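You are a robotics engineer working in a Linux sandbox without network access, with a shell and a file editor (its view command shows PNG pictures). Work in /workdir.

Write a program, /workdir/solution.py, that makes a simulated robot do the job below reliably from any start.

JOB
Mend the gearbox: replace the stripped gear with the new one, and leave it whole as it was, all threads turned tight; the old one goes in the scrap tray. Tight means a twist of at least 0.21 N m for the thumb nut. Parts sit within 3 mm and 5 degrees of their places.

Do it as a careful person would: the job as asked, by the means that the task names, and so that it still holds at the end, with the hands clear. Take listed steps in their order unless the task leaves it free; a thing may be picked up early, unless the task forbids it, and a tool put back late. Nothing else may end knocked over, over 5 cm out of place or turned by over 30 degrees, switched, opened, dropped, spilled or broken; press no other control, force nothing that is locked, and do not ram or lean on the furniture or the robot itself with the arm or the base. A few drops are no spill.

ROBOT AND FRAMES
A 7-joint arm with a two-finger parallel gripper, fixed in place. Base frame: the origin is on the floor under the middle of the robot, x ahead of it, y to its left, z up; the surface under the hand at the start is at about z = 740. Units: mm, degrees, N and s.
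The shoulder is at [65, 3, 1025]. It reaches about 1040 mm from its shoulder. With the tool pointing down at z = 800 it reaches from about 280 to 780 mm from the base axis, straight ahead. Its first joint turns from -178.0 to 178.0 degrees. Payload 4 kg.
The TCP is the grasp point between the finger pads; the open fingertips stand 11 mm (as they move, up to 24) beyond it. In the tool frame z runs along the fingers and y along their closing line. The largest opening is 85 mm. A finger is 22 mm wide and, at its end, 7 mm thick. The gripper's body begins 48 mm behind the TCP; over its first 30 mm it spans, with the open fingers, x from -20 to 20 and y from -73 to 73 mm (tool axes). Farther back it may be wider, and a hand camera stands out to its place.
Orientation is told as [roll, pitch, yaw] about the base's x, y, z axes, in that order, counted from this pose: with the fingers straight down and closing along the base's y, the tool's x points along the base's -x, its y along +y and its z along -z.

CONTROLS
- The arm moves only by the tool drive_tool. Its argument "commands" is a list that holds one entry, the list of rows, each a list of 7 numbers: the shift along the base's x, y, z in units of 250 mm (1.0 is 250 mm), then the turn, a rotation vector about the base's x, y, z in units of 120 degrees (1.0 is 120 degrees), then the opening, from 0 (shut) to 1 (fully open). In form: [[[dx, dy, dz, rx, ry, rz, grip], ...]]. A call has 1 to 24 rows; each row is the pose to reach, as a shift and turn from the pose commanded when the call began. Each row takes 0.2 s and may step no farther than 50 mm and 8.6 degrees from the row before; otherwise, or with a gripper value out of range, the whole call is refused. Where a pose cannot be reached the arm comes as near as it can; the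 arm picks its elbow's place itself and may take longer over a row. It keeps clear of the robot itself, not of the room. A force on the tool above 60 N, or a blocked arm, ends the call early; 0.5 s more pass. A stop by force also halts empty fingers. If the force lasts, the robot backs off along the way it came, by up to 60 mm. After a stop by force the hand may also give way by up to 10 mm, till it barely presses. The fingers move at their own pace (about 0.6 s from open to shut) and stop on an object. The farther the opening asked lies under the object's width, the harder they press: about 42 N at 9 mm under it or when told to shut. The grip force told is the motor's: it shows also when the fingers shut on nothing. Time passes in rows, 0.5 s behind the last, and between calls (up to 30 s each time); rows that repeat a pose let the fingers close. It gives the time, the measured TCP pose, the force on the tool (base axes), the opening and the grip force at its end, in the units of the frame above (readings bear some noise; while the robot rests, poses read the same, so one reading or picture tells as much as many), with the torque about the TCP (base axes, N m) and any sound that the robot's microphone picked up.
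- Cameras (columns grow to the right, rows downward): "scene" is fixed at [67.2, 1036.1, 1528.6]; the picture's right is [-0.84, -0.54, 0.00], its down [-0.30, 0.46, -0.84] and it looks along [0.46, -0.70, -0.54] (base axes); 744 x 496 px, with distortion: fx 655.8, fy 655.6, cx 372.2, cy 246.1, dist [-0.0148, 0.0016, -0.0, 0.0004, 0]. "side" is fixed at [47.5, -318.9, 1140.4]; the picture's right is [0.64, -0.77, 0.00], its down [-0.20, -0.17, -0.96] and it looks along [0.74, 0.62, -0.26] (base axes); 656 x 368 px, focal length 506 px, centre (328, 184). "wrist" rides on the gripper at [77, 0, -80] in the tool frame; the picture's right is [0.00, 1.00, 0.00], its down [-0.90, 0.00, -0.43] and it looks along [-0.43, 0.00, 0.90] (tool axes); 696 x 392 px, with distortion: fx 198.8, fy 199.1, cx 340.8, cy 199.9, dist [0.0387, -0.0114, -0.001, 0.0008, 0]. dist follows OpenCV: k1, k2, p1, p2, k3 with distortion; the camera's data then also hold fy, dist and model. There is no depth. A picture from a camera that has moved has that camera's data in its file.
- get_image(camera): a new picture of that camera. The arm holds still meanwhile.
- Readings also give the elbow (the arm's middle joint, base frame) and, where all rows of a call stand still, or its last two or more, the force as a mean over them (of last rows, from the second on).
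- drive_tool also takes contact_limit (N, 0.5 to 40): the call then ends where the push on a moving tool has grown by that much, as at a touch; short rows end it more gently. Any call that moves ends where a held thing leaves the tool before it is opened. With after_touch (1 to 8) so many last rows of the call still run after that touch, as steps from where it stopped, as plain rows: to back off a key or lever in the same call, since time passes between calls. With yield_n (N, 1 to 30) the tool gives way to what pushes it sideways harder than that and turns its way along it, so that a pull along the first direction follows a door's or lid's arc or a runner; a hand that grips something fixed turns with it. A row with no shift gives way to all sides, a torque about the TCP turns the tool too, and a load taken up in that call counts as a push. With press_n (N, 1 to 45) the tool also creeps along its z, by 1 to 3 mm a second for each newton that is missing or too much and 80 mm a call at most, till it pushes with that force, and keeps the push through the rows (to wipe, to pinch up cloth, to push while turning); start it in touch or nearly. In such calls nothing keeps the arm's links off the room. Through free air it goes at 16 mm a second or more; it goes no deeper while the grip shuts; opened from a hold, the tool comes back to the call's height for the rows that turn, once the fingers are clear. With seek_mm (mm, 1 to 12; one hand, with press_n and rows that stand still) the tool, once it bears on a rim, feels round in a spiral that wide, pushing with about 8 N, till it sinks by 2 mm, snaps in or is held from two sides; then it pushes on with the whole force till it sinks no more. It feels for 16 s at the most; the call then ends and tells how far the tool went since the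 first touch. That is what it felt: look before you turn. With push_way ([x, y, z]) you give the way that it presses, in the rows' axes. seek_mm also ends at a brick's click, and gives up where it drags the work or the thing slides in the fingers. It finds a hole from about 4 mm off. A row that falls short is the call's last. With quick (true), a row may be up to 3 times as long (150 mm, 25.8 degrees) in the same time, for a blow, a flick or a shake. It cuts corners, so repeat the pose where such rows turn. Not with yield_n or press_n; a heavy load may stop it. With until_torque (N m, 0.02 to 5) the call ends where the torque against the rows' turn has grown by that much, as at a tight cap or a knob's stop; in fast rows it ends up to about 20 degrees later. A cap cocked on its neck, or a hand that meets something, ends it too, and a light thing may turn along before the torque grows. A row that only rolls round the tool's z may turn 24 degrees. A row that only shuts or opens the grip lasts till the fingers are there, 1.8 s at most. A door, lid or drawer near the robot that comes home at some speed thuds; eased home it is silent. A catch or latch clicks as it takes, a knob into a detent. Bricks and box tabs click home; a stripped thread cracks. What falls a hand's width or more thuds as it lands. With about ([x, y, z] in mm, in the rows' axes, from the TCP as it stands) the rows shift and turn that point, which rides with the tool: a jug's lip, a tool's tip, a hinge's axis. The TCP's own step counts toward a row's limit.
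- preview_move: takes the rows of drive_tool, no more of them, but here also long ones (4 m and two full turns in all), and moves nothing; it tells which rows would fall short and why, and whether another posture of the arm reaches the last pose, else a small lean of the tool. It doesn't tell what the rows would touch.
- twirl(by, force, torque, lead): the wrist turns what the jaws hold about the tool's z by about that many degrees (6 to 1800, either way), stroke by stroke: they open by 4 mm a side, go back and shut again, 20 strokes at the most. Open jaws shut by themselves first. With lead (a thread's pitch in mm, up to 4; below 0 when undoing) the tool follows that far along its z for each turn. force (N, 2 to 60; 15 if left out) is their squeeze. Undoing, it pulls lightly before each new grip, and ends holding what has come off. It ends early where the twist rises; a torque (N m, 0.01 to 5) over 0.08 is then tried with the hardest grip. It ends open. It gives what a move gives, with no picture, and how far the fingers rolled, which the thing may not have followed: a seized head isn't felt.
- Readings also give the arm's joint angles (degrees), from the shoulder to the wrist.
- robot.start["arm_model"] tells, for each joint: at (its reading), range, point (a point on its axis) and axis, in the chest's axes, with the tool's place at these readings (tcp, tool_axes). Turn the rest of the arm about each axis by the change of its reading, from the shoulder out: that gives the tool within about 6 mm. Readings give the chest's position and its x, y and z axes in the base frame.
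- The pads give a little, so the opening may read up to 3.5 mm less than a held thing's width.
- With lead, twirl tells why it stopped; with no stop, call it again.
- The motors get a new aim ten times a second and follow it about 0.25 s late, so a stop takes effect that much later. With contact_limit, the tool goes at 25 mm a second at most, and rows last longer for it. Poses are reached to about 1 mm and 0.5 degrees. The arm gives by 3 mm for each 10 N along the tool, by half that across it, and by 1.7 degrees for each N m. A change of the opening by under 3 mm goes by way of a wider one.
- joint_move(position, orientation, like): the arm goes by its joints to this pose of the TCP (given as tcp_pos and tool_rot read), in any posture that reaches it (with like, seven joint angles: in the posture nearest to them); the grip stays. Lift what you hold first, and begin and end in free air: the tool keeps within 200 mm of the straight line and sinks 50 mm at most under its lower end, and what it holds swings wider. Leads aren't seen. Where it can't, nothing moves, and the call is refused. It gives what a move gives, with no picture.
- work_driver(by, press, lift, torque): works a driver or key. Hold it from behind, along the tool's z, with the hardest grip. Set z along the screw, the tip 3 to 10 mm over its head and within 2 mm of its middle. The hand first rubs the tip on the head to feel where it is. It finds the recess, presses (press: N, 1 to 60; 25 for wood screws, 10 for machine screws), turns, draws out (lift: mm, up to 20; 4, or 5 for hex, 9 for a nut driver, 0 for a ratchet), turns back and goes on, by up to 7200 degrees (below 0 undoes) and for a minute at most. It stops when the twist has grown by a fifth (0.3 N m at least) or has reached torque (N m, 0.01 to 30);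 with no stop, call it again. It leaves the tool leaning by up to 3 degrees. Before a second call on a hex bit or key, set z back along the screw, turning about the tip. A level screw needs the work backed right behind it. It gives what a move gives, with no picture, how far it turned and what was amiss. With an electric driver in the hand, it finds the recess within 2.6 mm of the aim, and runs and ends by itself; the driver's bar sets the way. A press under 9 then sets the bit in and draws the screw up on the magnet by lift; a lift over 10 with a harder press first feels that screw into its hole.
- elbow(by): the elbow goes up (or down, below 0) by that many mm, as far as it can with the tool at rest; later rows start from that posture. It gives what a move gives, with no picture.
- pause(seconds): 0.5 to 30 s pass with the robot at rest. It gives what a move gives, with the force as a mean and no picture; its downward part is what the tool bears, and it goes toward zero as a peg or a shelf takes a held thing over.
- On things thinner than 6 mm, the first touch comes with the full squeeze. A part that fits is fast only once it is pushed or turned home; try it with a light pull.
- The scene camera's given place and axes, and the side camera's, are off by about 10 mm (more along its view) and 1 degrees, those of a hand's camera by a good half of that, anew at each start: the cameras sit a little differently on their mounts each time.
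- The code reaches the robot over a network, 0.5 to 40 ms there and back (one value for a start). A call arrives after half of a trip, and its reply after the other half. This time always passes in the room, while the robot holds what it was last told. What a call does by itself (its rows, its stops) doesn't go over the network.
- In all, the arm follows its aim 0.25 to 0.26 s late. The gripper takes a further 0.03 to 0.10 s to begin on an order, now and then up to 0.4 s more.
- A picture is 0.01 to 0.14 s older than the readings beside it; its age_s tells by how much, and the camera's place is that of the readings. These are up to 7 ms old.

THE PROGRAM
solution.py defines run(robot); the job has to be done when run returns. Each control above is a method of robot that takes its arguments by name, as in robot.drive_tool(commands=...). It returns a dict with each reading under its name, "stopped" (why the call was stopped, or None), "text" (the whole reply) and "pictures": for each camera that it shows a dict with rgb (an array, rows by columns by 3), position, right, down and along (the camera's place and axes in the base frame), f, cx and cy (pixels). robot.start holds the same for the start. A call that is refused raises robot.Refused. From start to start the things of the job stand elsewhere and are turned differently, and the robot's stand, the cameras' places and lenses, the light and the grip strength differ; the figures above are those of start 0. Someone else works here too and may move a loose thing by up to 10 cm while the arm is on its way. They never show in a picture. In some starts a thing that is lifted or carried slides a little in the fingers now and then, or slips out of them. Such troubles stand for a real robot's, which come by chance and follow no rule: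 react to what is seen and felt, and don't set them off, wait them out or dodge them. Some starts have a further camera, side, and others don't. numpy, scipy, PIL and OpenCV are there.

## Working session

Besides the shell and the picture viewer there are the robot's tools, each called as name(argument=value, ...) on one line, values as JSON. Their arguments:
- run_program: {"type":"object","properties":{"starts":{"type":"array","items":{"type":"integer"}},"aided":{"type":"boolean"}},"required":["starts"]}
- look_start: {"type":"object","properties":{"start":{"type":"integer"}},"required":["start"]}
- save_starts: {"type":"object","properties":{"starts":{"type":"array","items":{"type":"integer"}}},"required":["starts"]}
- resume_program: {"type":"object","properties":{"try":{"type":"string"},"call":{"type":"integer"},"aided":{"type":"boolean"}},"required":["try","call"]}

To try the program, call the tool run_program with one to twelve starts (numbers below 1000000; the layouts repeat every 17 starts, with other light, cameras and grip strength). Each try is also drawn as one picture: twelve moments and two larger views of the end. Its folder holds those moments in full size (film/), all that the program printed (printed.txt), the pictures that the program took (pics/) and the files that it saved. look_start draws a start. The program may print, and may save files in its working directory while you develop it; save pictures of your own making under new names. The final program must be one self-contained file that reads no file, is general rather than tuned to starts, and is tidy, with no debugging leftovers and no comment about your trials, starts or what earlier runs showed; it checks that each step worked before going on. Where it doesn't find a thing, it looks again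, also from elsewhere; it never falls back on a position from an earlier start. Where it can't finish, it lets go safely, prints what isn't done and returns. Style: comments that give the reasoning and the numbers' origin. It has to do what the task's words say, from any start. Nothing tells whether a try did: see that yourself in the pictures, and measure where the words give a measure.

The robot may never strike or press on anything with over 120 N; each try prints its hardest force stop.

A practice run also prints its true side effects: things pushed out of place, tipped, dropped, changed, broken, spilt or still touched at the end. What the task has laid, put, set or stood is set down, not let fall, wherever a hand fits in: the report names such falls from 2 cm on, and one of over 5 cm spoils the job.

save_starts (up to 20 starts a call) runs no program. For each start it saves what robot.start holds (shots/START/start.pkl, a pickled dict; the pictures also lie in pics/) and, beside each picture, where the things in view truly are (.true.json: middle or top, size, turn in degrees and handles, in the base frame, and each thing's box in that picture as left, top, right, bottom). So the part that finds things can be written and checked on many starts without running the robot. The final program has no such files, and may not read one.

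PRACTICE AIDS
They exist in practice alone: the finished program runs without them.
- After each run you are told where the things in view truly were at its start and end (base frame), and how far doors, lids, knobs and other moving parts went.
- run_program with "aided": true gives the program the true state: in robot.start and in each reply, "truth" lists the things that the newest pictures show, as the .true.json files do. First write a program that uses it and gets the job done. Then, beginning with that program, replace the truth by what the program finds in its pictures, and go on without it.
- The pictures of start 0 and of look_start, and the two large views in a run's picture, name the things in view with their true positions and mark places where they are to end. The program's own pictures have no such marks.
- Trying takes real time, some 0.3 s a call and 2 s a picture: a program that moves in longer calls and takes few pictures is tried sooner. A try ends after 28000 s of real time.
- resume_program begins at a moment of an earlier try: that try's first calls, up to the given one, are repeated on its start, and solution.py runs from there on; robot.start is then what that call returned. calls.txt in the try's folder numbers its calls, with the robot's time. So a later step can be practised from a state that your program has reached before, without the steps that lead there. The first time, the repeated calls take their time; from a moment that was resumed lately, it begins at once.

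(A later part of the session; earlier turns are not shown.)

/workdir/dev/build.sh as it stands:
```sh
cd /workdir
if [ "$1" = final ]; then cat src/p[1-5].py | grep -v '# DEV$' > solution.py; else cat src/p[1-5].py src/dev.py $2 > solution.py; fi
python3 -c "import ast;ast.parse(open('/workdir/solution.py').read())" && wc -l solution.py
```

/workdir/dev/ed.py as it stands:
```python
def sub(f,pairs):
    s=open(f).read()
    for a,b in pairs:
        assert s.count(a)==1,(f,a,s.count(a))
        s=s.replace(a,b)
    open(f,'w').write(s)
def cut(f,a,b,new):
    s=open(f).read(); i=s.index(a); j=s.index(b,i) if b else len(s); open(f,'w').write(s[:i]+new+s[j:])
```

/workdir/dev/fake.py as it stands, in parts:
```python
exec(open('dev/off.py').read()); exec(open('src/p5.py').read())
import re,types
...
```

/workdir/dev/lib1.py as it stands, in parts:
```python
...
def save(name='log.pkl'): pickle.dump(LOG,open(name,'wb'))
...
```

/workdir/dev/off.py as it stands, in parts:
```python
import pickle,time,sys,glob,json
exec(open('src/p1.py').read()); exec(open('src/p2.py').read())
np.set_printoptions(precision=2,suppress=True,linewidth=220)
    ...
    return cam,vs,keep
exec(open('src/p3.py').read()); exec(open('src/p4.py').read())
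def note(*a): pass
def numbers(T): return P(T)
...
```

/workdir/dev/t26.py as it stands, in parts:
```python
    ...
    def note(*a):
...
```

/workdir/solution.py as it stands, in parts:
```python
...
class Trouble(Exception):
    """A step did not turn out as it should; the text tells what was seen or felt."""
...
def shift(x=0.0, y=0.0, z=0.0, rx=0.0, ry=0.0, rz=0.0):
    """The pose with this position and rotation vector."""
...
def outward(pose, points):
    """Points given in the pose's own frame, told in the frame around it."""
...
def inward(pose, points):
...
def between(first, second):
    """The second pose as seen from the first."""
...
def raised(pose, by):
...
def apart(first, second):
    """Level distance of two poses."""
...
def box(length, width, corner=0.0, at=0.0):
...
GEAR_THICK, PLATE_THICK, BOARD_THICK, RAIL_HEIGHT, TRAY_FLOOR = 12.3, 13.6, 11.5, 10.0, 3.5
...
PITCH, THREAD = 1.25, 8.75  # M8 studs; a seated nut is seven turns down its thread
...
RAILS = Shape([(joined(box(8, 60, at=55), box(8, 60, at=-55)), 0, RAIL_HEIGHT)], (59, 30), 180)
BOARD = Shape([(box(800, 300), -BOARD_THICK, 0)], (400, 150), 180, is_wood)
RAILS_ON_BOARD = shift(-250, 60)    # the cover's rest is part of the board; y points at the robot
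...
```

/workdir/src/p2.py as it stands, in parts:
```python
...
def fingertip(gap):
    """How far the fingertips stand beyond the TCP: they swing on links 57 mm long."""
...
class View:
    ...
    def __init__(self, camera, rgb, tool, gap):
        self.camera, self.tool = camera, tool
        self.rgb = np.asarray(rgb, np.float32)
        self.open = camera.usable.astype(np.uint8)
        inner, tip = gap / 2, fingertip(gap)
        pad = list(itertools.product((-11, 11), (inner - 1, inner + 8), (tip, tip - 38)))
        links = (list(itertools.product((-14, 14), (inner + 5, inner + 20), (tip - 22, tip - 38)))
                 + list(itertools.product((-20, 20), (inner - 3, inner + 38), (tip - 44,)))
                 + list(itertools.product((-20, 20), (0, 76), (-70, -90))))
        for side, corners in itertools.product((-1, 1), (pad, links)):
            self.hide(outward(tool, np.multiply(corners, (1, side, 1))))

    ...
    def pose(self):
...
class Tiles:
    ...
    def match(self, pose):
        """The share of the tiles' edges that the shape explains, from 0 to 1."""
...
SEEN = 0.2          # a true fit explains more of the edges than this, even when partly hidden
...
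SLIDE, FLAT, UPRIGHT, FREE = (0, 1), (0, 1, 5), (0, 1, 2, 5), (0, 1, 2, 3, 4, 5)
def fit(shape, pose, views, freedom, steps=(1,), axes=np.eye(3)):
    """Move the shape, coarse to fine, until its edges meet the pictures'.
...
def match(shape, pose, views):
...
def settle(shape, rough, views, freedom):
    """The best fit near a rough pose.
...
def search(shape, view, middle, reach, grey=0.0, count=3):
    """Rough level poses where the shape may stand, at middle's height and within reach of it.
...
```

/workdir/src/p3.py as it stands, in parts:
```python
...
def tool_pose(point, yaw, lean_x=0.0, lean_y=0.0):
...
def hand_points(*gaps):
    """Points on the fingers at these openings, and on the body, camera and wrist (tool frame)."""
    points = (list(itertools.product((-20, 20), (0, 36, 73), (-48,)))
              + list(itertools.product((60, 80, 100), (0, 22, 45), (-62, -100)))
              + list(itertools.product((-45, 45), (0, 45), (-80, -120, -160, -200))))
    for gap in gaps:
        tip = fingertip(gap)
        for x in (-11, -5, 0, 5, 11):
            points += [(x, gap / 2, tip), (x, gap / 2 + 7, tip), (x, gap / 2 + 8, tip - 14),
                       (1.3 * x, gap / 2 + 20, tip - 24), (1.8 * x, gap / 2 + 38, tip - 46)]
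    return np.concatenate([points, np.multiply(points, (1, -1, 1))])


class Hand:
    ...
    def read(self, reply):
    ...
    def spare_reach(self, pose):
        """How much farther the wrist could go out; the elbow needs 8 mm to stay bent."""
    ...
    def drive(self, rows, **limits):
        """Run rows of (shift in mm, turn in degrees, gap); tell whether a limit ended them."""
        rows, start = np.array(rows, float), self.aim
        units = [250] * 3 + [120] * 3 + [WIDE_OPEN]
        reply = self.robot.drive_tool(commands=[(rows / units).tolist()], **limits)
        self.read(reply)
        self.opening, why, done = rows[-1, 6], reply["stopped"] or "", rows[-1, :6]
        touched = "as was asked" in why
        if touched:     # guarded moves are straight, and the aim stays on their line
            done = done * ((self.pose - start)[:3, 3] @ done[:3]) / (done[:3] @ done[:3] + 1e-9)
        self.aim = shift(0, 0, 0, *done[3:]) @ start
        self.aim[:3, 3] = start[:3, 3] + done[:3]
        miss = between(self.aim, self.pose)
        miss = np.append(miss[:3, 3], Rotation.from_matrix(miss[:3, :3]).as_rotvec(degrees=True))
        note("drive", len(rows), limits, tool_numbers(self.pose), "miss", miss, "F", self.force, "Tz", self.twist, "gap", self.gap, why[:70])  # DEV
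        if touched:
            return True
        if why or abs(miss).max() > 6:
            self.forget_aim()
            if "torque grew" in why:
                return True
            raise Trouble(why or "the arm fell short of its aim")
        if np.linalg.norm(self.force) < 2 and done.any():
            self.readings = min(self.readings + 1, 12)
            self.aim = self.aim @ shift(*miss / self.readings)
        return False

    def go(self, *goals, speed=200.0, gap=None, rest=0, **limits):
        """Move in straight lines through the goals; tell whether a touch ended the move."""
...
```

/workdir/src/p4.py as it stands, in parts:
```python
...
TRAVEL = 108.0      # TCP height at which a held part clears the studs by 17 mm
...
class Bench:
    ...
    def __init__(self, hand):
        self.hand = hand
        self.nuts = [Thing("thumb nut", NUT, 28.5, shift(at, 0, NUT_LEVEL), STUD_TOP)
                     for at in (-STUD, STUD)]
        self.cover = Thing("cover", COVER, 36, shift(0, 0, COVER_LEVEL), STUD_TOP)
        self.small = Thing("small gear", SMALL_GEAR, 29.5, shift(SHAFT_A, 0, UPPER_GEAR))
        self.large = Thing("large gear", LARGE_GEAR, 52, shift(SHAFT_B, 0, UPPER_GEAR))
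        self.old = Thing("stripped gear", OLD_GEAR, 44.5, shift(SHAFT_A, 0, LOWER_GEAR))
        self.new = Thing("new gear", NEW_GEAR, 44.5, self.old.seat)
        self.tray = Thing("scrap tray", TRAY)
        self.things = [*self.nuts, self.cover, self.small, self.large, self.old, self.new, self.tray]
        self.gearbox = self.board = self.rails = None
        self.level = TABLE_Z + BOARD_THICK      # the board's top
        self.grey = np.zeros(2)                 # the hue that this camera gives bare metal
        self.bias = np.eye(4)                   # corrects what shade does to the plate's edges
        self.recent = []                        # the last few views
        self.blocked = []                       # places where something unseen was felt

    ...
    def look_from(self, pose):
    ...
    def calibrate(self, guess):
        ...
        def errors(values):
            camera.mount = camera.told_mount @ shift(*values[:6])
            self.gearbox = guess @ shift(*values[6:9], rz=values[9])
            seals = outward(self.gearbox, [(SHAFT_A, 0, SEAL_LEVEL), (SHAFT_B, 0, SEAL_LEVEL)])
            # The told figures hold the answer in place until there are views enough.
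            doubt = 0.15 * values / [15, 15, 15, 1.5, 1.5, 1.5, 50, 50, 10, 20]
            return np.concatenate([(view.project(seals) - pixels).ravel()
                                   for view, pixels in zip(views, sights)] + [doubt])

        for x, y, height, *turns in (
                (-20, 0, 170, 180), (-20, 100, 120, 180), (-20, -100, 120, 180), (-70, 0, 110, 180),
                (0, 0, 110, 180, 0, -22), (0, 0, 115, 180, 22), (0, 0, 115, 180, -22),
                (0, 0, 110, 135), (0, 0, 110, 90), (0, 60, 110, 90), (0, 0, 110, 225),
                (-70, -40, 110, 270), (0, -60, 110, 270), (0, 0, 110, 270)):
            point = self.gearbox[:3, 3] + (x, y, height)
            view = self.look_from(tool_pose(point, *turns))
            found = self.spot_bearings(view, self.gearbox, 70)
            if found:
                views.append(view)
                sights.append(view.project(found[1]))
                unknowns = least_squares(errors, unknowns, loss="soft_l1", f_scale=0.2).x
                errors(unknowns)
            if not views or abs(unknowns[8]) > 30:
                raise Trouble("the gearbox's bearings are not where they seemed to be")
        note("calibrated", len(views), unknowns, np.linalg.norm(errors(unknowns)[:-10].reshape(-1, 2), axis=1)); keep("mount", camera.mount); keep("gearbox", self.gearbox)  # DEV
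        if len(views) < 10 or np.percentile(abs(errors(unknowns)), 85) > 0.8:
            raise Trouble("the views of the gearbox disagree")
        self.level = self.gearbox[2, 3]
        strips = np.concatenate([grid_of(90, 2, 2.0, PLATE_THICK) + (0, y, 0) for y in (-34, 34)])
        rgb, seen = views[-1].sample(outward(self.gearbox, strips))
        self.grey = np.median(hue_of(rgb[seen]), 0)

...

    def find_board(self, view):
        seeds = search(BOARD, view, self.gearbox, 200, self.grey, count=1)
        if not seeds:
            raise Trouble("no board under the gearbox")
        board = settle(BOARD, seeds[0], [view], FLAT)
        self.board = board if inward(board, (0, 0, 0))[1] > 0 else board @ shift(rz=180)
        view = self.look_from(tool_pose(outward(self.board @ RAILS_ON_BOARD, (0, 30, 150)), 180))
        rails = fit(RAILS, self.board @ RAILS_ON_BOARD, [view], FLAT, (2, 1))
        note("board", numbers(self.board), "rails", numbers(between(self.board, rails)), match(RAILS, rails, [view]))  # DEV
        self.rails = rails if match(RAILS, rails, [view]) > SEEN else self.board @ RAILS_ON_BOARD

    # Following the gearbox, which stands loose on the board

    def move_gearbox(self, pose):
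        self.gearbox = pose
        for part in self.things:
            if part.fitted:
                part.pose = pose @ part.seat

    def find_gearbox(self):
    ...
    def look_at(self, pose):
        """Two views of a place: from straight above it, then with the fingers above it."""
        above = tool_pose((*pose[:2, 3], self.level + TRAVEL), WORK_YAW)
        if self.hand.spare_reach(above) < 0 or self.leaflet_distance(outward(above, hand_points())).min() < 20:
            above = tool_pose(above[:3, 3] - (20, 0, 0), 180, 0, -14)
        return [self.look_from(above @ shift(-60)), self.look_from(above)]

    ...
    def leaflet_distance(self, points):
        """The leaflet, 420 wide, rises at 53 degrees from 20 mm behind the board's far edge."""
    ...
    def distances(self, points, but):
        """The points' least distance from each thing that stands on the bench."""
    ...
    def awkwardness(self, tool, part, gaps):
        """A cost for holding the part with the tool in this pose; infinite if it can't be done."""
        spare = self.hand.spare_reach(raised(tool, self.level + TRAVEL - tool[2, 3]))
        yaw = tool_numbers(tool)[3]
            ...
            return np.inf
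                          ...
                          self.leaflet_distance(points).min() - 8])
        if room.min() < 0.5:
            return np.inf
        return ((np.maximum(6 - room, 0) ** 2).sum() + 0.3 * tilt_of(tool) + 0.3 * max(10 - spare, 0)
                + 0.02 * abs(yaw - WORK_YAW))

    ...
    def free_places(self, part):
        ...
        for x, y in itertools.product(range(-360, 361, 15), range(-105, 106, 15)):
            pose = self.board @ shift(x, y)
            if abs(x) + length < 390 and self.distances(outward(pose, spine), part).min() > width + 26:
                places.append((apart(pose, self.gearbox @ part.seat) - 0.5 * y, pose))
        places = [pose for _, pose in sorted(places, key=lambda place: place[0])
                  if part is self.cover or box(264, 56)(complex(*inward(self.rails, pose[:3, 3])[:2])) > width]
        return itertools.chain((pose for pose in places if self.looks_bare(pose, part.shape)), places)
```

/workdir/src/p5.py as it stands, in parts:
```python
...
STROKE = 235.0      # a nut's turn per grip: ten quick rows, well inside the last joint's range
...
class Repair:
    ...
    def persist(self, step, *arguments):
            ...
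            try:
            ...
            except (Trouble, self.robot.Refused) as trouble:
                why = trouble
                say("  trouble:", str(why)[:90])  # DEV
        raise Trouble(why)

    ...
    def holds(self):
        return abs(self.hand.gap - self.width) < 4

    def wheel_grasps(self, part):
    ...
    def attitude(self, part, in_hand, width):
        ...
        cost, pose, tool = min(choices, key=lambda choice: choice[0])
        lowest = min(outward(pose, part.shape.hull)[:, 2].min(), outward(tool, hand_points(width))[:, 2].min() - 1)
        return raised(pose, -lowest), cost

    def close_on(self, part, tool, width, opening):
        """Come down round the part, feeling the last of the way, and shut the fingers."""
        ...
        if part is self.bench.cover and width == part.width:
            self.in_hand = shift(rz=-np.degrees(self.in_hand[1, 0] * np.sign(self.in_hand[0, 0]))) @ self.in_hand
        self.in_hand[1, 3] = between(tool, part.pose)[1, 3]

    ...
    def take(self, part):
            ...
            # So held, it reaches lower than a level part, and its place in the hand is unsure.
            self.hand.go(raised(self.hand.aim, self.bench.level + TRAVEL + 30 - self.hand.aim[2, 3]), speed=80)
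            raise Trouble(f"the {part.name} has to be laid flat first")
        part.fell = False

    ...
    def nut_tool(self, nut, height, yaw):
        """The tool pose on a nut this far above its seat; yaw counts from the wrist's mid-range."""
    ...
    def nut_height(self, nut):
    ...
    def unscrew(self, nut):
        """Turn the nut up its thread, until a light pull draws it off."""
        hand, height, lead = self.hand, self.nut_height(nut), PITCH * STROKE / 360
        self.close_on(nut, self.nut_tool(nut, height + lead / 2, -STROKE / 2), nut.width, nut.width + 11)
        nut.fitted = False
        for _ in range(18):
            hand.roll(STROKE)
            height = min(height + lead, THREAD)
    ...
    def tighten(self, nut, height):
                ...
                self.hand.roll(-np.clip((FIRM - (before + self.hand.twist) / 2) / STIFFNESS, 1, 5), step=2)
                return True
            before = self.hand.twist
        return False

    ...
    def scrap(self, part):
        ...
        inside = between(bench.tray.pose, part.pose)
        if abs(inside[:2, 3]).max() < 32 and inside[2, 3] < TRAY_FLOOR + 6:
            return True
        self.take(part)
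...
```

```bash
cd /workdir && python3 - <<'EOF'
exec(open('dev/ed.py').read())
cut('src/p4.py','    def find_board(self, view):','    # Following the gearbox','''    def find_board(self, overview):
        """The board by its edges, confirmed by the two rails on it."""
        seeds = search(BOARD, overview, self.gearbox, 200, self.grey, count=1)
        if not seeds:
            raise Trouble("no board under the gearbox")
        board = settle(BOARD, seeds[0], [overview], FLAT)
        if inward(board, (0, 0, 0))[1] < 0:
            board = board @ shift(rz=180)
        for eye in ((0, 30, 150), (40, 70, 170)):
            view = self.look_from(tool_pose(outward(board @ RAILS_ON_BOARD, eye), 180))
            rails = fit(RAILS, board @ RAILS_ON_BOARD, [view], FLAT, (2, 1))
            note("board", numbers(board), "rails", numbers(between(board, rails)), match(RAILS, rails, [view]))  # DEV
            if match(RAILS, rails, [view]) > SEEN:
                self.board, self.rails = board, rails
                return
        raise Trouble("no rails for the cover on the board")

''')
sub('src/p4.py',[
('''        if self.hand.spare_reach(above) < 0 or self.leaflet_distance(outward(above, hand_points())).min() < 20:
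            above''','''        room = self.leaflet_distance(outward(above, hand_points())).min()
        if self.hand.spare_reach(above) < 0 or room < 20:       # then lean in from the robot's side
            above'''),
('''            pose = self.board @ shift(x, y)
            if abs(x) + length < 390 and self.distances(outward(pose, spine), part).min() > width + 26:
                places.append((apart(pose, self.gearbox @ part.seat) - 0.5 * y, pose))
        places = [pose for _, pose in sorted(places, key=lambda place: place[0])
                  if part is self.cover or box(264, 56)(complex(*inward(self.rails, pose[:3, 3])[:2])) > width]
''','''            pose = self.board @ shift(x, y)
            # An open finger takes up 14 mm beside the part, and its link leans out by 12 more.
            if abs(x) + length < 390 and self.distances(outward(pose, spine), part).min() > width + 26:
                places.append((apart(pose, self.gearbox @ part.seat) - 0.5 * y, pose))
        kept_for_cover = box(264, 56)       # all its places on the rails
        places = [pose for _, pose in sorted(places, key=lambda place: place[0])
                  if part is self.cover or kept_for_cover(complex(*between(self.rails, pose)[:2, 3])) > width]
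'''),
('''        if room.min() < 0.5:
            return np.inf
        return (''','''        if room.min() < 0.5:
            return np.inf
        # Room under 6 mm, four times the arm's scatter, costs most; then lean, stretch and turn.
        return ('''),
('''        for x, y, height, *turns in (
''','''        # The TCP's place from the gearbox, then the tool's yaw and leans.
        for x, y, height, *turns in (
'''),
('''        if len(views) < 10 or np.percentile(abs(errors(unknowns)), 85) > 0.8:
''','''        if len(views) < 10 or np.percentile(abs(errors(unknowns)), 85) > 0.8:       # pixels
'''),
('''        self.hand = hand
        self.nuts =''','''        self.hand = hand
        # The widths are the gaps at which the soft pads stop on each part.
        self.nuts ='''),
])
sub('src/p5.py',[
('''        lowest = min(outward(pose, part.shape.hull)[:, 2].min(), outward(tool, hand_points(width))[:, 2].min() - 1)
''','''        lowest = min(outward(pose, part.shape.hull)[:, 2].min(),
                     outward(tool, hand_points(width))[:, 2].min() - 1)
'''),
('''            self.in_hand = shift(rz=-np.degrees(self.in_hand[1, 0] * np.sign(self.in_hand[0, 0]))) @ self.in_hand
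''','''            skew = np.degrees(self.in_hand[1, 0] * np.sign(self.in_hand[0, 0]))
            self.in_hand = shift(rz=-skew) @ self.in_hand
'''),
('''            self.hand.go(raised(self.hand.aim, self.bench.level + TRAVEL + 30 - self.hand.aim[2, 3]), speed=80)
''','''            rise = self.bench.level + TRAVEL + 30 - self.hand.aim[2, 3]
            self.hand.go(raised(self.hand.aim, rise), speed=80)
'''),
('''        return abs(self.hand.gap - self.width) < 4
''','''        return abs(self.hand.gap - self.width) < 4      # the pads give by up to 3.5 mm
'''),
('''        hand, height, lead = self.hand, self.nut_height(nut), PITCH * STROKE / 360
        self.close_on(nut, self.nut_tool(nut, height + lead / 2, -STROKE / 2), nut.width, nut.width + 11)
        nut.fitted = False
        for _ in range(18):
''','''        hand, height, lead = self.hand, self.nut_height(nut), PITCH * STROKE / 360
        self.close_on(nut, self.nut_tool(nut, height + lead / 2, -STROKE / 2), nut.width, nut.width + 11)
        nut.fitted = False
        for _ in range(18):     # the whole thread takes eleven strokes
'''),
('''        if abs(inside[:2, 3]).max() < 32 and inside[2, 3] < TRAY_FLOOR + 6:
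''','''        # A gear of 48 mm that lies flat in the tray, 101 wide, is at most 27 from its middle.
        if abs(inside[:2, 3]).max() < 32 and inside[2, 3] < TRAY_FLOOR + 6:
'''),
])
sub('src/p3.py',[('''    """Points on the fingers at these openings, and on the body, camera and wrist (tool frame)."""
''','''    """Points on the fingers at these openings, and on the body, camera and wrist (tool frame).
    The fingers' and the body's sizes and the camera's place are those that the task gives."""
'''),
('''        if why or abs(miss).max() > 6:
''','''        if why or abs(miss).max() > 6:      # four times the arm's scatter
''')])
sub('src/p2.py',[('''        inner, tip = gap / 2, fingertip(gap)
''','''        # The fingers, 22 by 7 mm at their ends, and their links, each with a small margin.
        inner, tip = gap / 2, fingertip(gap)
''')])
EOF
sh dev/build.sh final; awk 'length>110' solution.py; python3 -c "import solution"; rm -rf __pycache__; cp -r src dev/bak/src_016
```

```text
1560 solution.py
```

run_program(starts=[102,1004,2025,3012,4016,5003,6007,7011,8015,9002,10006,11010])

```text
start 102: the program ran to its end; ended at 906 s after 571 calls; force stops 0; side effects: none; picture: runs/016_start102/film.png
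truly, at the start (base frame, mm): new gear middle [744.0, -12.0, 758.0], turned 67.0 degrees; small gear middle [640.0, 226.0, 788.0], turned -90.0 degrees; large gear middle [640.0, 184.0, 788.0], turned -90.0 degrees; gearbox cover middle [640.0, 210.0, 803.0], turned -90.0 degrees; thumb nut middle [640.0, 296.0, 808.0], turned -90.0 degrees; thumb nut middle [640.0, 124.0, 808.0], turned -90.0 degrees; stripped gear middle [640.0, 226.0, 776.0], turned -90.0 degrees; scrap tray top [695.0, 425.0, 755.0], turned -90.0 degrees; gearbox kit board middle [620.0, 210.0, 751.0], turned -90.0 degrees; gearbox base middle [640.0, 210.0, 784.0], turned -90.0 degrees
truly, at the end (base frame, mm): new gear middle [640.0, 226.0, 776.0], turned 90.0 degrees; small gear middle [640.0, 226.0, 788.0], turned -90.0 degrees; large gear middle [640.0, 184.0, 788.0], turned -89.0 degrees; gearbox cover middle [640.0, 210.0, 803.0], turned -90.0 degrees; thumb nut middle [640.0, 296.0, 808.0], turned 179.0 degrees; thumb nut middle [640.0, 124.0, 808.0], turned 178.0 degrees; stripped gear middle [694.0, 423.0, 762.0], turned -149.0 degrees; scrap tray top [695.0, 425.0, 755.0], turned -90.0 degrees; gearbox base middle [640.0, 210.0, 784.0], turned -90.0 degrees; gearbox kit board middle [620.0, 210.0, 751.0], turned -90.0 degrees; scrap tray middle [695.0, 425.0, 765.0], turned -90.0 degrees; drive gearbox leaflet middle [894.0, 219.0, 873.0], turned -89.0 degrees
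The gearbox is mended and the stripped gear lies in the scrap tray.

start 1004: the program ran to its end; ended at 904 s after 570 calls; force stops 0; side effects: none; picture: runs/016_start1004/film.png
truly, at the start (base frame, mm): new gear middle [792.0, -259.0, 758.0], turned 34.0 degrees; small gear middle [690.0, 26.0, 788.0], turned -90.0 degrees; large gear middle [690.0, -16.0, 788.0], turned -90.0 degrees; gearbox cover middle [690.0, 10.0, 803.0], turned -90.0 degrees; thumb nut middle [690.0, 96.0, 808.0], turned -90.0 degrees; thumb nut middle [690.0, -76.0, 808.0], turned -90.0 degrees; stripped gear middle [690.0, 26.0, 776.0], turned -90.0 degrees; scrap tray top [745.0, 225.0, 755.0], turned -90.0 degrees
truly, at the end (base frame, mm): new gear middle [690.0, 26.0, 776.0], turned 150.0 degrees; small gear middle [690.0, 26.0, 788.0], turned -90.0 degrees; large gear middle [690.0, -16.0, 788.0], turned -90.0 degrees; gearbox cover middle [690.0, 10.0, 803.0], turned -90.0 degrees; thumb nut middle [690.0, 96.0, 808.0], turned 177.0 degrees; thumb nut middle [689.0, -76.0, 808.0], turned 177.0 degrees; stripped gear middle [744.0, 225.0, 762.0], turned -163.0 degrees; scrap tray top [745.0, 225.0, 755.0], turned -90.0 degrees; gearbox base middle [690.0, 10.0, 784.0], turned -90.0 degrees; gearbox kit board middle [670.0, 10.0, 751.0], turned -90.0 degrees; scrap tray middle [745.0, 225.0, 765.0], turned -90.0 degrees; drive gearbox leaflet middle [937.0, 16.0, 873.0], turned -90.0 degrees
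The gearbox is mended and the stripped gear lies in the scrap tray.

start 2025: the program ran to its end; ended at 908 s after 573 calls; force stops 0; side effects: none; picture: runs/016_start2025/film.png
truly, at the start (base frame, mm): new gear middle [639.0, -301.0, 758.0], turned -100.0 degrees; gear spacer middle [640.0, -116.0, 776.0], turned -90.0 degrees; small gear middle [640.0, -74.0, 788.0], turned -90.0 degrees; large gear middle [640.0, -116.0, 788.0], turned -90.0 degrees; gearbox cover middle [640.0, -90.0, 803.0], turned -90.0 degrees; thumb nut middle [640.0, -4.0, 808.0], turned -90.0 degrees; thumb nut middle [640.0, -176.0, 808.0], turned -90.0 degrees; stripped gear middle [640.0, -74.0, 776.0], turned -90.0 degrees; scrap tray top [695.0, 125.0, 755.0], turned -90.0 degrees; gearbox base middle [640.0, -90.0, 784.0], turned -90.0 degrees; gearbox kit board middle [620.0, -90.0, 751.0], turned -90.0 degrees; scrap tray middle [695.0, 125.0, 765.0], turned -90.0 degrees; drive gearbox leaflet middle [885.0, -116.0, 873.0], turned -91.0 degrees
truly, at the end (base frame, mm): new gear middle [639.0, -73.0, 776.0], turned -90.0 degrees; gear spacer middle [640.0, -115.0, 776.0], turned -90.0 degrees; small gear middle [639.0, -73.0, 788.0], turned -90.0 degrees; large gear middle [639.0, -115.0, 788.0], turned -90.0 degrees; gearbox cover middle [639.0, -90.0, 803.0], turned -90.0 degrees; thumb nut middle [639.0, -4.0, 808.0], turned 178.0 degrees; thumb nut middle [639.0, -176.0, 808.0], turned -120.0 degrees; stripped gear middle [695.0, 125.0, 762.0], turned -80.0 degrees; scrap tray top [695.0, 125.0, 755.0], turned -90.0 degrees; gearbox base middle [639.0, -90.0, 784.0], turned -90.0 degrees; gearbox kit board middle [620.0, -90.0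, 751.0], turned -90.0 degrees; scrap tray middle [695.0, 125.0, 765.0], turned -90.0 degrees; drive gearbox leaflet middle [885.0, -116.0, 873.0], turned -91.0 degrees
The gearbox is mended and the stripped gear lies in the scrap tray.

start 3012: the program ran to its end; ended at 885 s after 567 calls; force stops 0; side effects: none; picture: runs/016_start3012/film.png
truly, at the start (base frame, mm): new gear middle [742.0, -61.0, 758.0], turned -139.0 degrees; large gear middle [640.0, -116.0, 788.0], turned -90.0 degrees; gearbox cover middle [640.0, -90.0, 803.0], turned -90.0 degrees; thumb nut middle [640.0, -4.0, 808.0], turned -90.0 degrees; thumb nut middle [640.0, -176.0, 808.0], turned -90.0 degrees; stripped gear middle [640.0, -74.0, 776.0], turned -90.0 degrees; scrap tray top [695.0, 125.0, 755.0], turned -90.0 degrees; scrap tray middle [695.0, 125.0, 765.0], turned -90.0 degrees
truly, at the end (base frame, mm): new gear middle [640.0, -73.0, 776.0], turned -150.0 degrees; large gear middle [640.0, -115.0, 788.0], turned -90.0 degrees; gearbox cover middle [640.0, -90.0, 803.0], turned -90.0 degrees; thumb nut middle [640.0, -4.0, 808.0], turned 141.0 degrees; thumb nut middle [639.0, -176.0, 808.0], turned -141.0 degrees; stripped gear middle [696.0, 124.0, 762.0], turned -140.0 degrees; scrap tray top [695.0, 125.0, 755.0], turned -90.0 degrees; gearbox base middle [640.0, -90.0, 784.0], turned -90.0 degrees; gearbox kit board middle [620.0, -90.0, 751.0], turned -90.0 degrees; scrap tray middle [695.0, 125.0, 765.0], turned -90.0 degrees; drive gearbox leaflet middle [890.0, -75.0, 873.0], turned -90.0 degrees
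The gearbox is mended and the stripped gear lies in the scrap tray.

start 4016: the program ran to its end; ended at 916 s after 599 calls; force stops 0; side effects: none; picture: runs/016_start4016/film.png
truly, at the start (base frame, mm): new gear middle [678.0, -227.0, 758.0], turned -42.0 degrees; gear spacer middle [640.0, 34.0, 776.0], turned -90.0 degrees; small gear middle [640.0, 76.0, 788.0], turned -90.0 degrees; large gear middle [640.0, 34.0, 788.0], turned -90.0 degrees; gearbox cover middle [640.0, 60.0, 803.0], turned -90.0 degrees; thumb nut middle [640.0, 146.0, 808.0], turned -90.0 degrees; thumb nut middle [640.0, -26.0, 808.0], turned -90.0 degrees; stripped gear middle [640.0, 76.0, 776.0], turned -90.0 degrees; scrap tray top [695.0, 275.0, 755.0], turned -90.0 degrees; gearbox kit board middle [620.0, 60.0, 751.0], turned -90.0 degrees; gearbox base middle [640.0, 60.0, 784.0], turned -90.0 degrees; scrap tray middle [695.0, 275.0, 765.0], turned -90.0 degrees
truly, at the end (base frame, mm): new gear middle [640.0, 77.0, 776.0], turned -30.0 degrees; gear spacer middle [640.0, 35.0, 776.0], turned -90.0 degrees; small gear middle [640.0, 77.0, 788.0], turned -90.0 degrees; large gear middle [640.0, 35.0, 788.0], turned -90.0 degrees; gearbox cover middle [640.0, 60.0, 803.0], turned -90.0 degrees; thumb nut middle [640.0, 146.0, 808.0], turned -138.0 degrees; thumb nut middle [640.0, -26.0, 808.0], turned 177.0 degrees; stripped gear middle [695.0, 276.0, 762.0], turned -144.0 degrees; scrap tray top [695.0, 275.0, 755.0], turned -90.0 degrees; gearbox base middle [640.0, 60.0, 784.0], turned -90.0 degrees; gearbox kit board middle [620.0, 60.0, 751.0], turned -90.0 degrees; scrap tray middle [695.0, 275.0, 765.0], turned -90.0 degrees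; drive gearbox leaflet middle [887.0, 62.0, 873.0], turned -89.0 degrees
The gearbox is mended and the stripped gear lies in the scrap tray.

start 5003: the program ran to its end; ended at 901 s after 586 calls; force stops 0; side effects: none; picture: runs/016_start5003/film.png
truly, at the start (base frame, mm): new gear middle [737.0, -7.0, 758.0], turned 96.0 degrees; large gear middle [640.0, -65.0, 788.0], turned -90.0 degrees; gearbox cover middle [640.0, -40.0, 803.0], turned -90.0 degrees; thumb nut middle [640.0, 46.0, 808.0], turned -90.0 degrees; thumb nut middle [640.0, -126.0, 808.0], turned -90.0 degrees; stripped gear middle [640.0, -24.0, 776.0], turned -90.0 degrees; scrap tray top [695.0, 175.0, 755.0], turned -90.0 degrees; scrap tray middle [695.0, 175.0, 765.0], turned -90.0 degrees; gearbox base middle [640.0, -40.0, 784.0], turned -90.0 degrees; gearbox kit board middle [620.0, -40.0, 751.0], turned -90.0 degrees
truly, at the end (base frame, mm): new gear middle [639.0, -23.0, 776.0], turned 90.0 degrees; large gear middle [639.0, -65.0, 788.0], turned -90.0 degrees; gearbox cover middle [639.0, -40.0, 803.0], turned -90.0 degrees; thumb nut middle [639.0, 46.0, 808.0], turned 162.0 degrees; thumb nut middle [639.0, -126.0, 808.0], turned -102.0 degrees; stripped gear middle [696.0, 177.0, 762.0], turned -91.0 degrees; scrap tray top [695.0, 175.0, 755.0], turned -90.0 degrees; gearbox base middle [639.0, -40.0, 784.0], turned -90.0 degrees; gearbox kit board middle [620.0, -40.0, 751.0], turned -90.0 degrees; scrap tray middle [695.0, 175.0, 765.0], turned -90.0 degrees; drive gearbox leaflet middle [885.0, -40.0, 873.0], turned -90.0 degrees
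The gearbox is mended and the stripped gear lies in the scrap tray.

start 6007: the program ran to its end; ended at 892 s after 570 calls; force stops 0; side effects: none; picture: runs/016_start6007/film.png
truly, at the start (base frame, mm): new gear middle [692.0, -180.0, 758.0], turned 86.0 degrees; small gear middle [690.0, 76.0, 788.0], turned -90.0 degrees; large gear middle [690.0, 34.0, 788.0], turned -90.0 degrees; gearbox cover middle [690.0, 60.0, 803.0], turned -90.0 degrees; thumb nut middle [690.0, 146.0, 808.0], turned -90.0 degrees; thumb nut middle [690.0, -26.0, 808.0], turned -90.0 degrees; stripped gear middle [690.0, 76.0, 776.0], turned -90.0 degrees; scrap tray top [745.0, 275.0, 755.0], turned -90.0 degrees; gearbox base middle [690.0, 60.0, 784.0], turned -90.0 degrees; gearbox kit board middle [670.0, 60.0, 751.0], turned -90.0 degrees
truly, at the end (base frame, mm): new gear middle [689.0, 77.0, 776.0], turned 90.0 degrees; small gear middle [689.0, 77.0, 788.0], turned -90.0 degrees; large gear middle [689.0, 35.0, 788.0], turned -90.0 degrees; gearbox cover middle [689.0, 60.0, 803.0], turned -90.0 degrees; thumb nut middle [689.0, 146.0, 808.0], turned 177.0 degrees; thumb nut middle [689.0, -26.0, 808.0], turned 179.0 degrees; stripped gear middle [743.0, 275.0, 762.0], turned -160.0 degrees; scrap tray top [745.0, 275.0, 755.0], turned -90.0 degrees; gearbox base middle [689.0, 60.0, 784.0], turned -90.0 degrees; gearbox kit board middle [670.0, 60.0, 751.0], turned -90.0 degrees; scrap tray middle [745.0, 275.0, 765.0], turned -90.0 degrees; drive gearbox leaflet middle [942.0, 97.0, 873.0], turned -90.0 degrees
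The gearbox is mended and the stripped gear lies in the scrap tray.

start 7011: the program ran to its end; ended at 888 s after 554 calls; force stops 0; side effects: none; picture: runs/016_start7011/film.png
truly, at the start (base frame, mm): new gear middle [707.0, -220.0, 758.0], turned -9.0 degrees; small gear middle [690.0, -24.0, 788.0], turned -90.0 degrees; large gear middle [690.0, -66.0, 788.0], turned -90.0 degrees; gearbox cover middle [690.0, -40.0, 803.0], turned -90.0 degrees; thumb nut middle [690.0, 46.0, 808.0], turned -90.0 degrees; thumb nut middle [690.0, -126.0, 808.0], turned -90.0 degrees; stripped gear middle [690.0, -24.0, 776.0], turned -90.0 degrees; scrap tray top [745.0, 175.0, 755.0], turned -90.0 degrees; scrap tray middle [745.0, 175.0, 765.0], turned -90.0 degrees; gearbox kit board middle [670.0, -40.0, 751.0], turned -90.0 degrees
truly, at the end (base frame, mm): new gear middle [690.0, -23.0, 776.0], turned -30.0 degrees; small gear middle [690.0, -23.0, 788.0], turned -90.0 degrees; large gear middle [690.0, -65.0, 788.0], turned -90.0 degrees; gearbox cover middle [690.0, -40.0, 803.0], turned -90.0 degrees; thumb nut middle [690.0, 46.0, 808.0], turned -163.0 degrees; thumb nut middle [690.0, -126.0, 808.0], turned -120.0 degrees; stripped gear middle [745.0, 175.0, 762.0], turned -151.0 degrees; scrap tray top [745.0, 175.0, 755.0], turned -90.0 degrees; gearbox base middle [690.0, -40.0, 784.0], turned -90.0 degrees; gearbox kit board middle [670.0, -40.0, 751.0], turned -90.0 degrees; scrap tray middle [745.0, 175.0, 765.0], turned -90.0 degrees; drive gearbox leaflet middle [945.0, 8.0, 873.0], turned -89.0 degrees
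The gearbox is mended and the stripped gear lies in the scrap tray.

start 8015: the program ran to its end; ended at 933 s after 575 calls; force stops 0; side effects: none; picture: runs/016_start8015/film.png
truly, at the start (base frame, mm): new gear middle [801.0, -12.0, 758.0], turned -5.0 degrees; small gear middle [690.0, -24.0, 788.0], turned -90.0 degrees; large gear middle [690.0, -66.0, 788.0], turned -90.0 degrees; gearbox cover middle [690.0, -40.0, 803.0], turned -90.0 degrees; thumb nut middle [690.0, 46.0, 808.0], turned -90.0 degrees; thumb nut middle [690.0, -126.0, 808.0], turned -90.0 degrees; stripped gear middle [690.0, -24.0, 776.0], turned -90.0 degrees; scrap tray top [745.0, 175.0, 755.0], turned -90.0 degrees; scrap tray middle [745.0, 175.0, 765.0], turned -90.0 degrees
truly, at the end (base frame, mm): new gear middle [690.0, -24.0, 776.0], turned 90.0 degrees; small gear middle [690.0, -24.0, 788.0], turned -90.0 degrees; large gear middle [689.0, -65.0, 788.0], turned -90.0 degrees; gearbox cover middle [690.0, -41.0, 803.0], turned -90.0 degrees; thumb nut middle [690.0, 46.0, 808.0], turned 177.0 degrees; thumb nut middle [689.0, -126.0, 808.0], turned -144.0 degrees; stripped gear middle [745.0, 175.0, 762.0], turned -167.0 degrees; scrap tray top [745.0, 175.0, 755.0], turned -90.0 degrees; gearbox base middle [690.0, -40.0, 784.0], turned -90.0 degrees; gearbox kit board middle [670.0, -40.0, 751.0], turned -90.0 degrees; scrap tray middle [745.0, 175.0, 765.0], turned -90.0 degrees; drive gearbox leaflet middle [935.0, -40.0, 873.0], turned -90.0 degrees
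The gearbox is mended and the stripped gear lies in the scrap tray.

start 9002: the program ran to its end; ended at 961 s after 599 calls; force stops 0; side effects: none; picture: runs/016_start9002/film.png
truly, at the start (base frame, mm): new gear middle [770.0, -140.0, 758.0], turned 84.0 degrees; small gear middle [690.0, -24.0, 788.0], turned -90.0 degrees; large gear middle [690.0, -66.0, 788.0], turned -90.0 degrees; gearbox cover middle [690.0, -40.0, 803.0], turned -90.0 degrees; thumb nut middle [690.0, 46.0, 808.0], turned -90.0 degrees; thumb nut middle [690.0, -126.0, 808.0], turned -90.0 degrees; stripped gear middle [690.0, -24.0, 776.0], turned -90.0 degrees; scrap tray top [745.0, 175.0, 755.0], turned -90.0 degrees; gearbox kit board middle [670.0, -40.0, 751.0], turned -90.0 degrees; gearbox base middle [690.0, -40.0, 784.0], turned -90.0 degrees; scrap tray middle [745.0, 175.0, 765.0], turned -90.0 degrees
truly, at the end (base frame, mm): new gear middle [690.0, -23.0, 776.0], turned 150.0 degrees; small gear middle [689.0, -24.0, 788.0], turned -90.0 degrees; large gear middle [689.0, -65.0, 788.0], turned -90.0 degrees; gearbox cover middle [690.0, -40.0, 803.0], turned -90.0 degrees; thumb nut middle [690.0, 46.0, 808.0], turned 159.0 degrees; thumb nut middle [689.0, -126.0, 808.0], turned -102.0 degrees; stripped gear middle [746.0, 175.0, 762.0], turned -92.0 degrees; scrap tray top [745.0, 175.0, 755.0], turned -90.0 degrees; gearbox base middle [689.0, -40.0, 784.0], turned -90.0 degrees; gearbox kit board middle [670.0, -40.0, 751.0], turned -90.0 degrees; scrap tray middle [745.0, 175.0, 765.0], turned -90.0 degrees; drive gearbox leaflet middle [937.0, -34.0, 873.0], turned -91.0 degrees
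The gearbox is mended and the stripped gear lies in the scrap tray.

start 10006: the program ran to its end; ended at 878 s after 566 calls; force stops 0; side effects: none; picture: runs/016_start10006/film.png
truly, at the start (base frame, mm): new gear middle [723.0, -141.0, 758.0], turned -87.0 degrees; gear spacer middle [640.0, -15.0, 776.0], turned -90.0 degrees; small gear middle [640.0, 26.0, 788.0], turned -90.0 degrees; large gear middle [640.0, -15.0, 788.0], turned -90.0 degrees; gearbox cover middle [640.0, 10.0, 803.0], turned -90.0 degrees; thumb nut middle [640.0, 96.0, 808.0], turned -90.0 degrees; thumb nut middle [640.0, -76.0, 808.0], turned -90.0 degrees; stripped gear middle [640.0, 26.0, 776.0], turned -90.0 degrees; scrap tray top [695.0, 225.0, 755.0], turned -90.0 degrees; gearbox base middle [640.0, 10.0, 784.0], turned -90.0 degrees; gearbox kit board middle [620.0, 10.0, 751.0], turned -90.0 degrees; scrap tray middle [695.0, 225.0, 765.0], turned -90.0 degrees; drive gearbox leaflet middle [896.0, -4.0, 873.0], turned -90.0 degrees
truly, at the end (base frame, mm): new gear middle [640.0, 27.0, 776.0], turned -90.0 degrees; gear spacer middle [640.0, -15.0, 776.0], turned -90.0 degrees; small gear middle [640.0, 27.0, 788.0], turned -90.0 degrees; large gear middle [639.0, -15.0, 788.0], turned -90.0 degrees; gearbox cover middle [640.0, 10.0, 803.0], turned -90.0 degrees; thumb nut middle [640.0, 96.0, 808.0], turned 140.0 degrees; thumb nut middle [639.0, -76.0, 808.0], turned 178.0 degrees; stripped gear middle [695.0, 226.0, 762.0], turned -87.0 degrees; scrap tray top [695.0, 225.0, 755.0], turned -90.0 degrees; gearbox base middle [640.0, 10.0, 784.0], turned -90.0 degrees; gearbox kit board middle [620.0, 10.0, 751.0], turned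 -90.0 degrees; scrap tray middle [695.0, 225.0, 765.0], turned -90.0 degrees; drive gearbox leaflet middle [896.0, -4.0, 873.0], turned -90.0 degrees
The gearbox is mended and the stripped gear lies in the scrap tray.

start 11010: the program ran to its end; ended at 902 s after 565 calls; force stops 0; side effects: none; picture: runs/016_start11010/film.png
truly, at the start (base frame, mm): new gear middle [751.0, -185.0, 758.0], turned 76.0 degrees; small gear middle [690.0, 76.0, 788.0], turned -90.0 degrees; large gear middle [690.0, 35.0, 788.0], turned -90.0 degrees; gearbox cover middle [690.0, 60.0, 803.0], turned -90.0 degrees; thumb nut middle [690.0, 146.0, 808.0], turned -90.0 degrees; thumb nut middle [690.0, -26.0, 808.0], turned -90.0 degrees; stripped gear middle [690.0, 76.0, 776.0], turned -90.0 degrees; scrap tray top [745.0, 275.0, 755.0], turned -90.0 degrees
truly, at the end (base frame, mm): new gear middle [689.0, 77.0, 776.0], turned 150.0 degrees; small gear middle [689.0, 77.0, 788.0], turned -90.0 degrees; large gear middle [689.0, 35.0, 788.0], turned -90.0 degrees; gearbox cover middle [689.0, 60.0, 803.0], turned -90.0 degrees; thumb nut middle [690.0, 146.0, 808.0], turned -162.0 degrees; thumb nut middle [689.0, -26.0, 808.0], turned 177.0 degrees; stripped gear middle [744.0, 275.0, 762.0], turned -160.0 degrees; scrap tray top [746.0, 275.0, 755.0], turned -90.0 degrees; gearbox base middle [689.0, 60.0, 784.0], turned -90.0 degrees; gearbox kit board middle [670.0, 60.0, 751.0], turned -90.0 degrees; scrap tray middle [746.0, 275.0, 765.0], turned -90.0 degrees; drive gearbox leaflet middle [938.0, 74.0, 873.0], turned -90.0 degrees
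The gearbox is mended and the stripped gear lies in the scrap tray.
```

```bash
cd /workdir; ls runs/016_start3012 runs/016_start3012/film; ls runs/016_start3012/pics | tail -4; tail -22 runs/016_start3012/calls.txt | cut -c1-260; cut -d' ' -f1- runs/016_start*/calls.txt | grep -i "left the tool\|refus" | cut -c1-200
```

```text
runs/016_start3012:
calls.txt
film
film.png
pics
printed.txt
solution.py

runs/016_start3012/film:
00_0s.png
01_40s.png
02_69s.png
03_105s.png
04_157s.png
05_224s.png
06_285s.png
07_393s.png
08_544s.png
09_710s.png
10_788s.png
11_885s.png
617_wrist.json
617_wrist.png
619_wrist.json
619_wrist.png
546 866.2 s drive_tool
547 867.3 s drive_tool
548 868.1 s drive_tool
549 869.5 s drive_tool
550 870.2 s drive_tool
551 871.0 s drive_tool
552 871.7 s drive_tool
553 872.5 s drive_tool
554 873.2 s drive_tool
555 873.9 s drive_tool
556 874.7 s drive_tool
557 875.6 s drive_tool
558 876.5 s drive_tool
559 879.2 s drive_tool
560 879.2 s get_image
561 880.6 s drive_tool
562 880.6 s get_image
563 882.2 s drive_tool
564 882.3 s get_image
565 883.6 s drive_tool
566 883.6 s get_image
567 885.3 s drive_tool
```

```bash
cd /workdir && cat > dev/endpics.py <<'EOF'
import sys,glob,re
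from PIL import Image,ImageDraw
ds=sorted(glob.glob('runs/%s_start*'%sys.argv[1]),key=lambda d:int(d.split('start')[1]))
W,H=300,392
im=Image.new('RGB',(W*6,H*((len(ds)+5)//6)))
for i,d in enumerate(ds):
    p=sorted(glob.glob(d+'/pics/*wrist.png'),key=lambda f:int(re.search(r'/(\d+)_wrist',f).group(1)))[-4]
    c=Image.open(p).convert('RGB').crop((273,10,423,206)).resize((W,H),Image.LANCZOS)
    ImageDraw.Draw(c).text((4,4),d.split('start')[1],fill='red')
    im.paste(c,(W*(i%6),H*(i//6)))
im.save('pics/end_%s.png'%sys.argv[1])
EOF
python3 dev/endpics.py 016
```

```text
(no output)
```

View /workdir/pics/end_016.png

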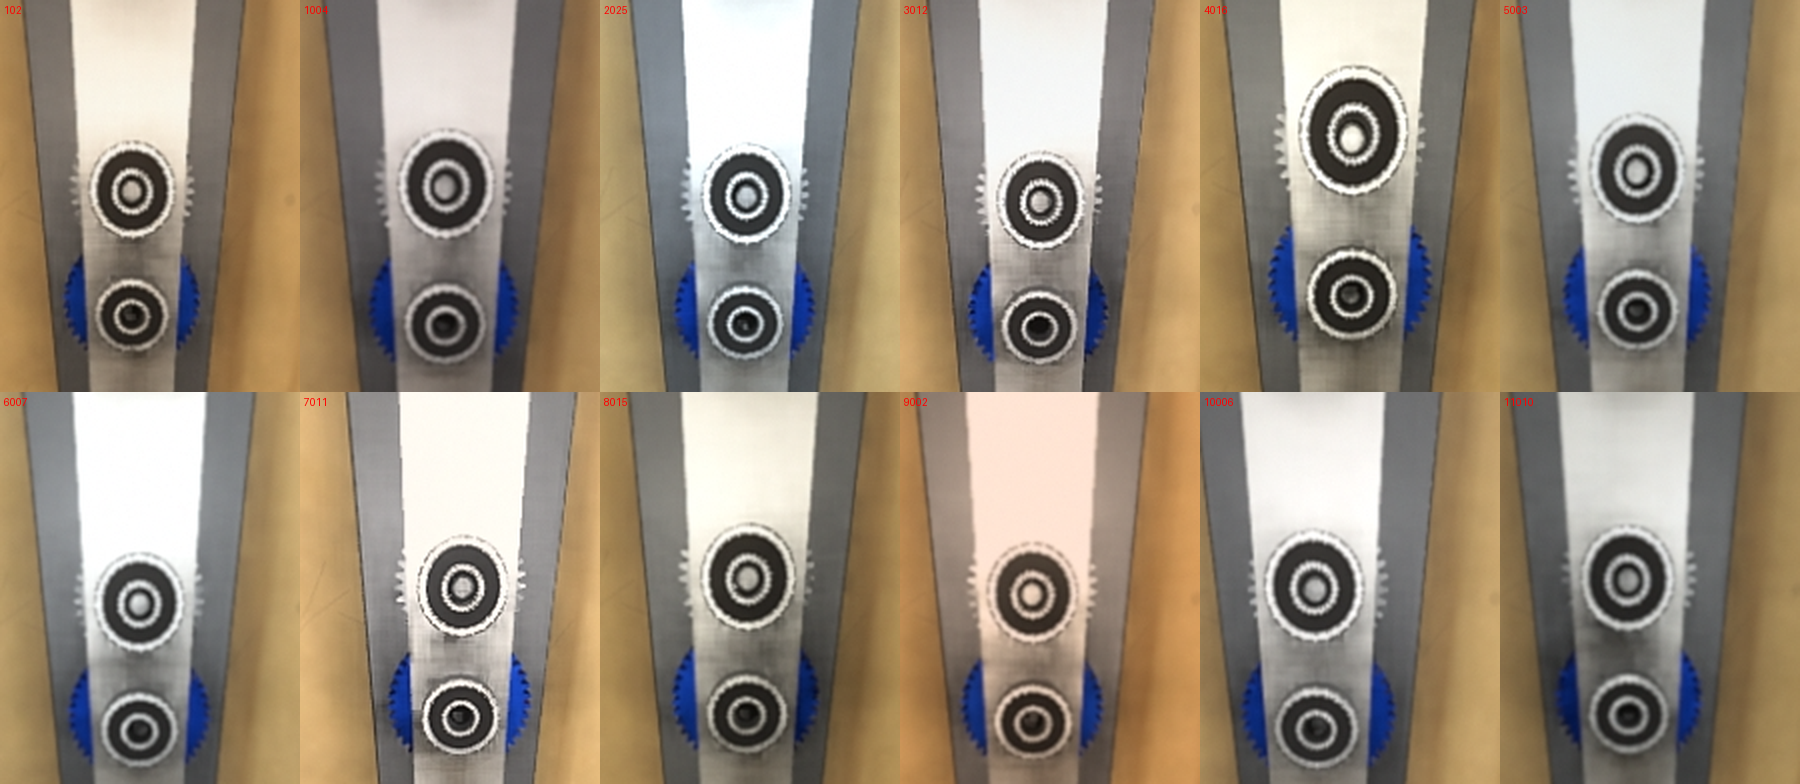

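```bash
cd /workdir && cat > dev/precover.py <<'EOF'
import sys,glob,re,json,numpy as np
from PIL import Image,ImageDraw
ds=['runs/'+a for a in sys.argv[1:]]
im=Image.new('RGB',(696*2,392*((len(ds)+1)//2)))
for i,d in enumerate(ds):
    ps=sorted(glob.glob(d+'/pics/*wrist.png'),key=lambda f:int(re.search(r'/(\d+)_wrist',f).group(1)))
    for p in ps[::-1]:
        a=np.asarray(Image.open(p).convert('RGB'),float)[70:200,300:400]
        if ((a[...,0]>2*a[...,1]+10)&(a[...,2]>0.6*a[...,1])).sum()>500 and (a[...,2]>2*a[...,0]+10).sum()>800: break
    c=Image.open(p).convert('RGB'); ImageDraw.Draw(c).text((4,4),p,fill='red'); im.paste(c,(696*(i%2),392*(i//2)))
im.save('pics/precover.png')
EOF
python3 dev/precover.py 016_start3012 016_start5003
```

```text
(no output)
```

View /workdir/pics/precover.png

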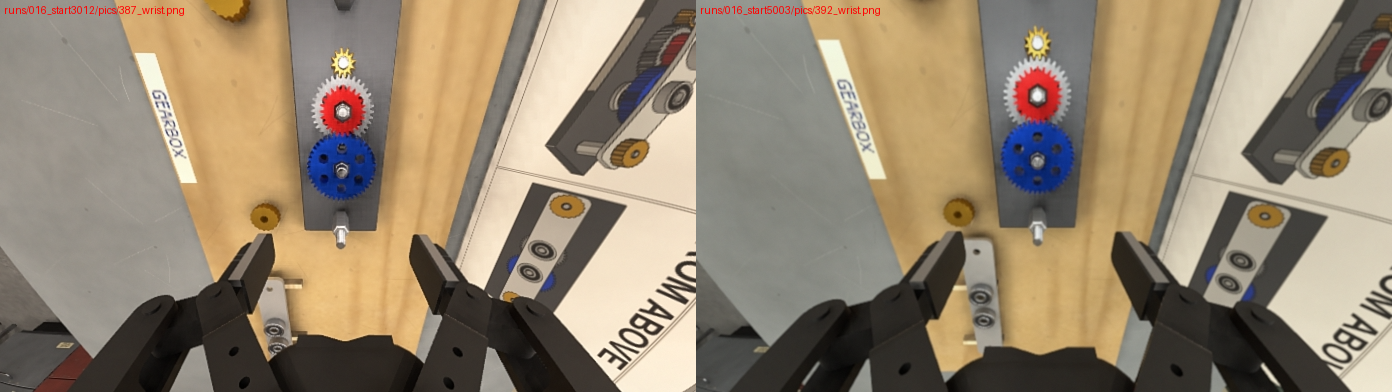

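```bash
cd /workdir && python3 - <<'EOF'
exec(open('dev/ed.py').read())
sub('src/p5.py',[('''                why = trouble
''','''                why = trouble
                print(f"Setback: {trouble}")
'''),
('''step=2)
                return True
''','''step=2)
                print(f"A thumb nut is tight, at {max(before, self.hand.twist):.2f} N m.")
                return True
''')])
import random
random.seed(5)
print([17*random.randrange(1000,58000)+r for r in (12,13,14,15,16,14,0,1,8,15,3,6)])
print([17*random.randrange(1000,58000)+r for r in (2,4,5,7,9,10,11,12,13,14,16,8)])
print([17*random.randrange(1000,58000)+r for r in (0,1,2,3,4,5,6,7,9,14,15,13)])
EOF
sh dev/build.sh final; cp solution.py dev/bak/final_017.py
```

```text
[710986, 301593, 843435, 416447, 902937, 786247, 954533, 841314, 743435, 607527, 49303, 953247]
[535757, 881505, 294462, 740034, 74775, 191753, 143134, 431217, 539593, 984552, 291719, 441209]
[622795, 130595, 656423, 294783, 31607, 831611, 258457, 471723, 328381, 219858, 983448, 870107]
1562 solution.py
```

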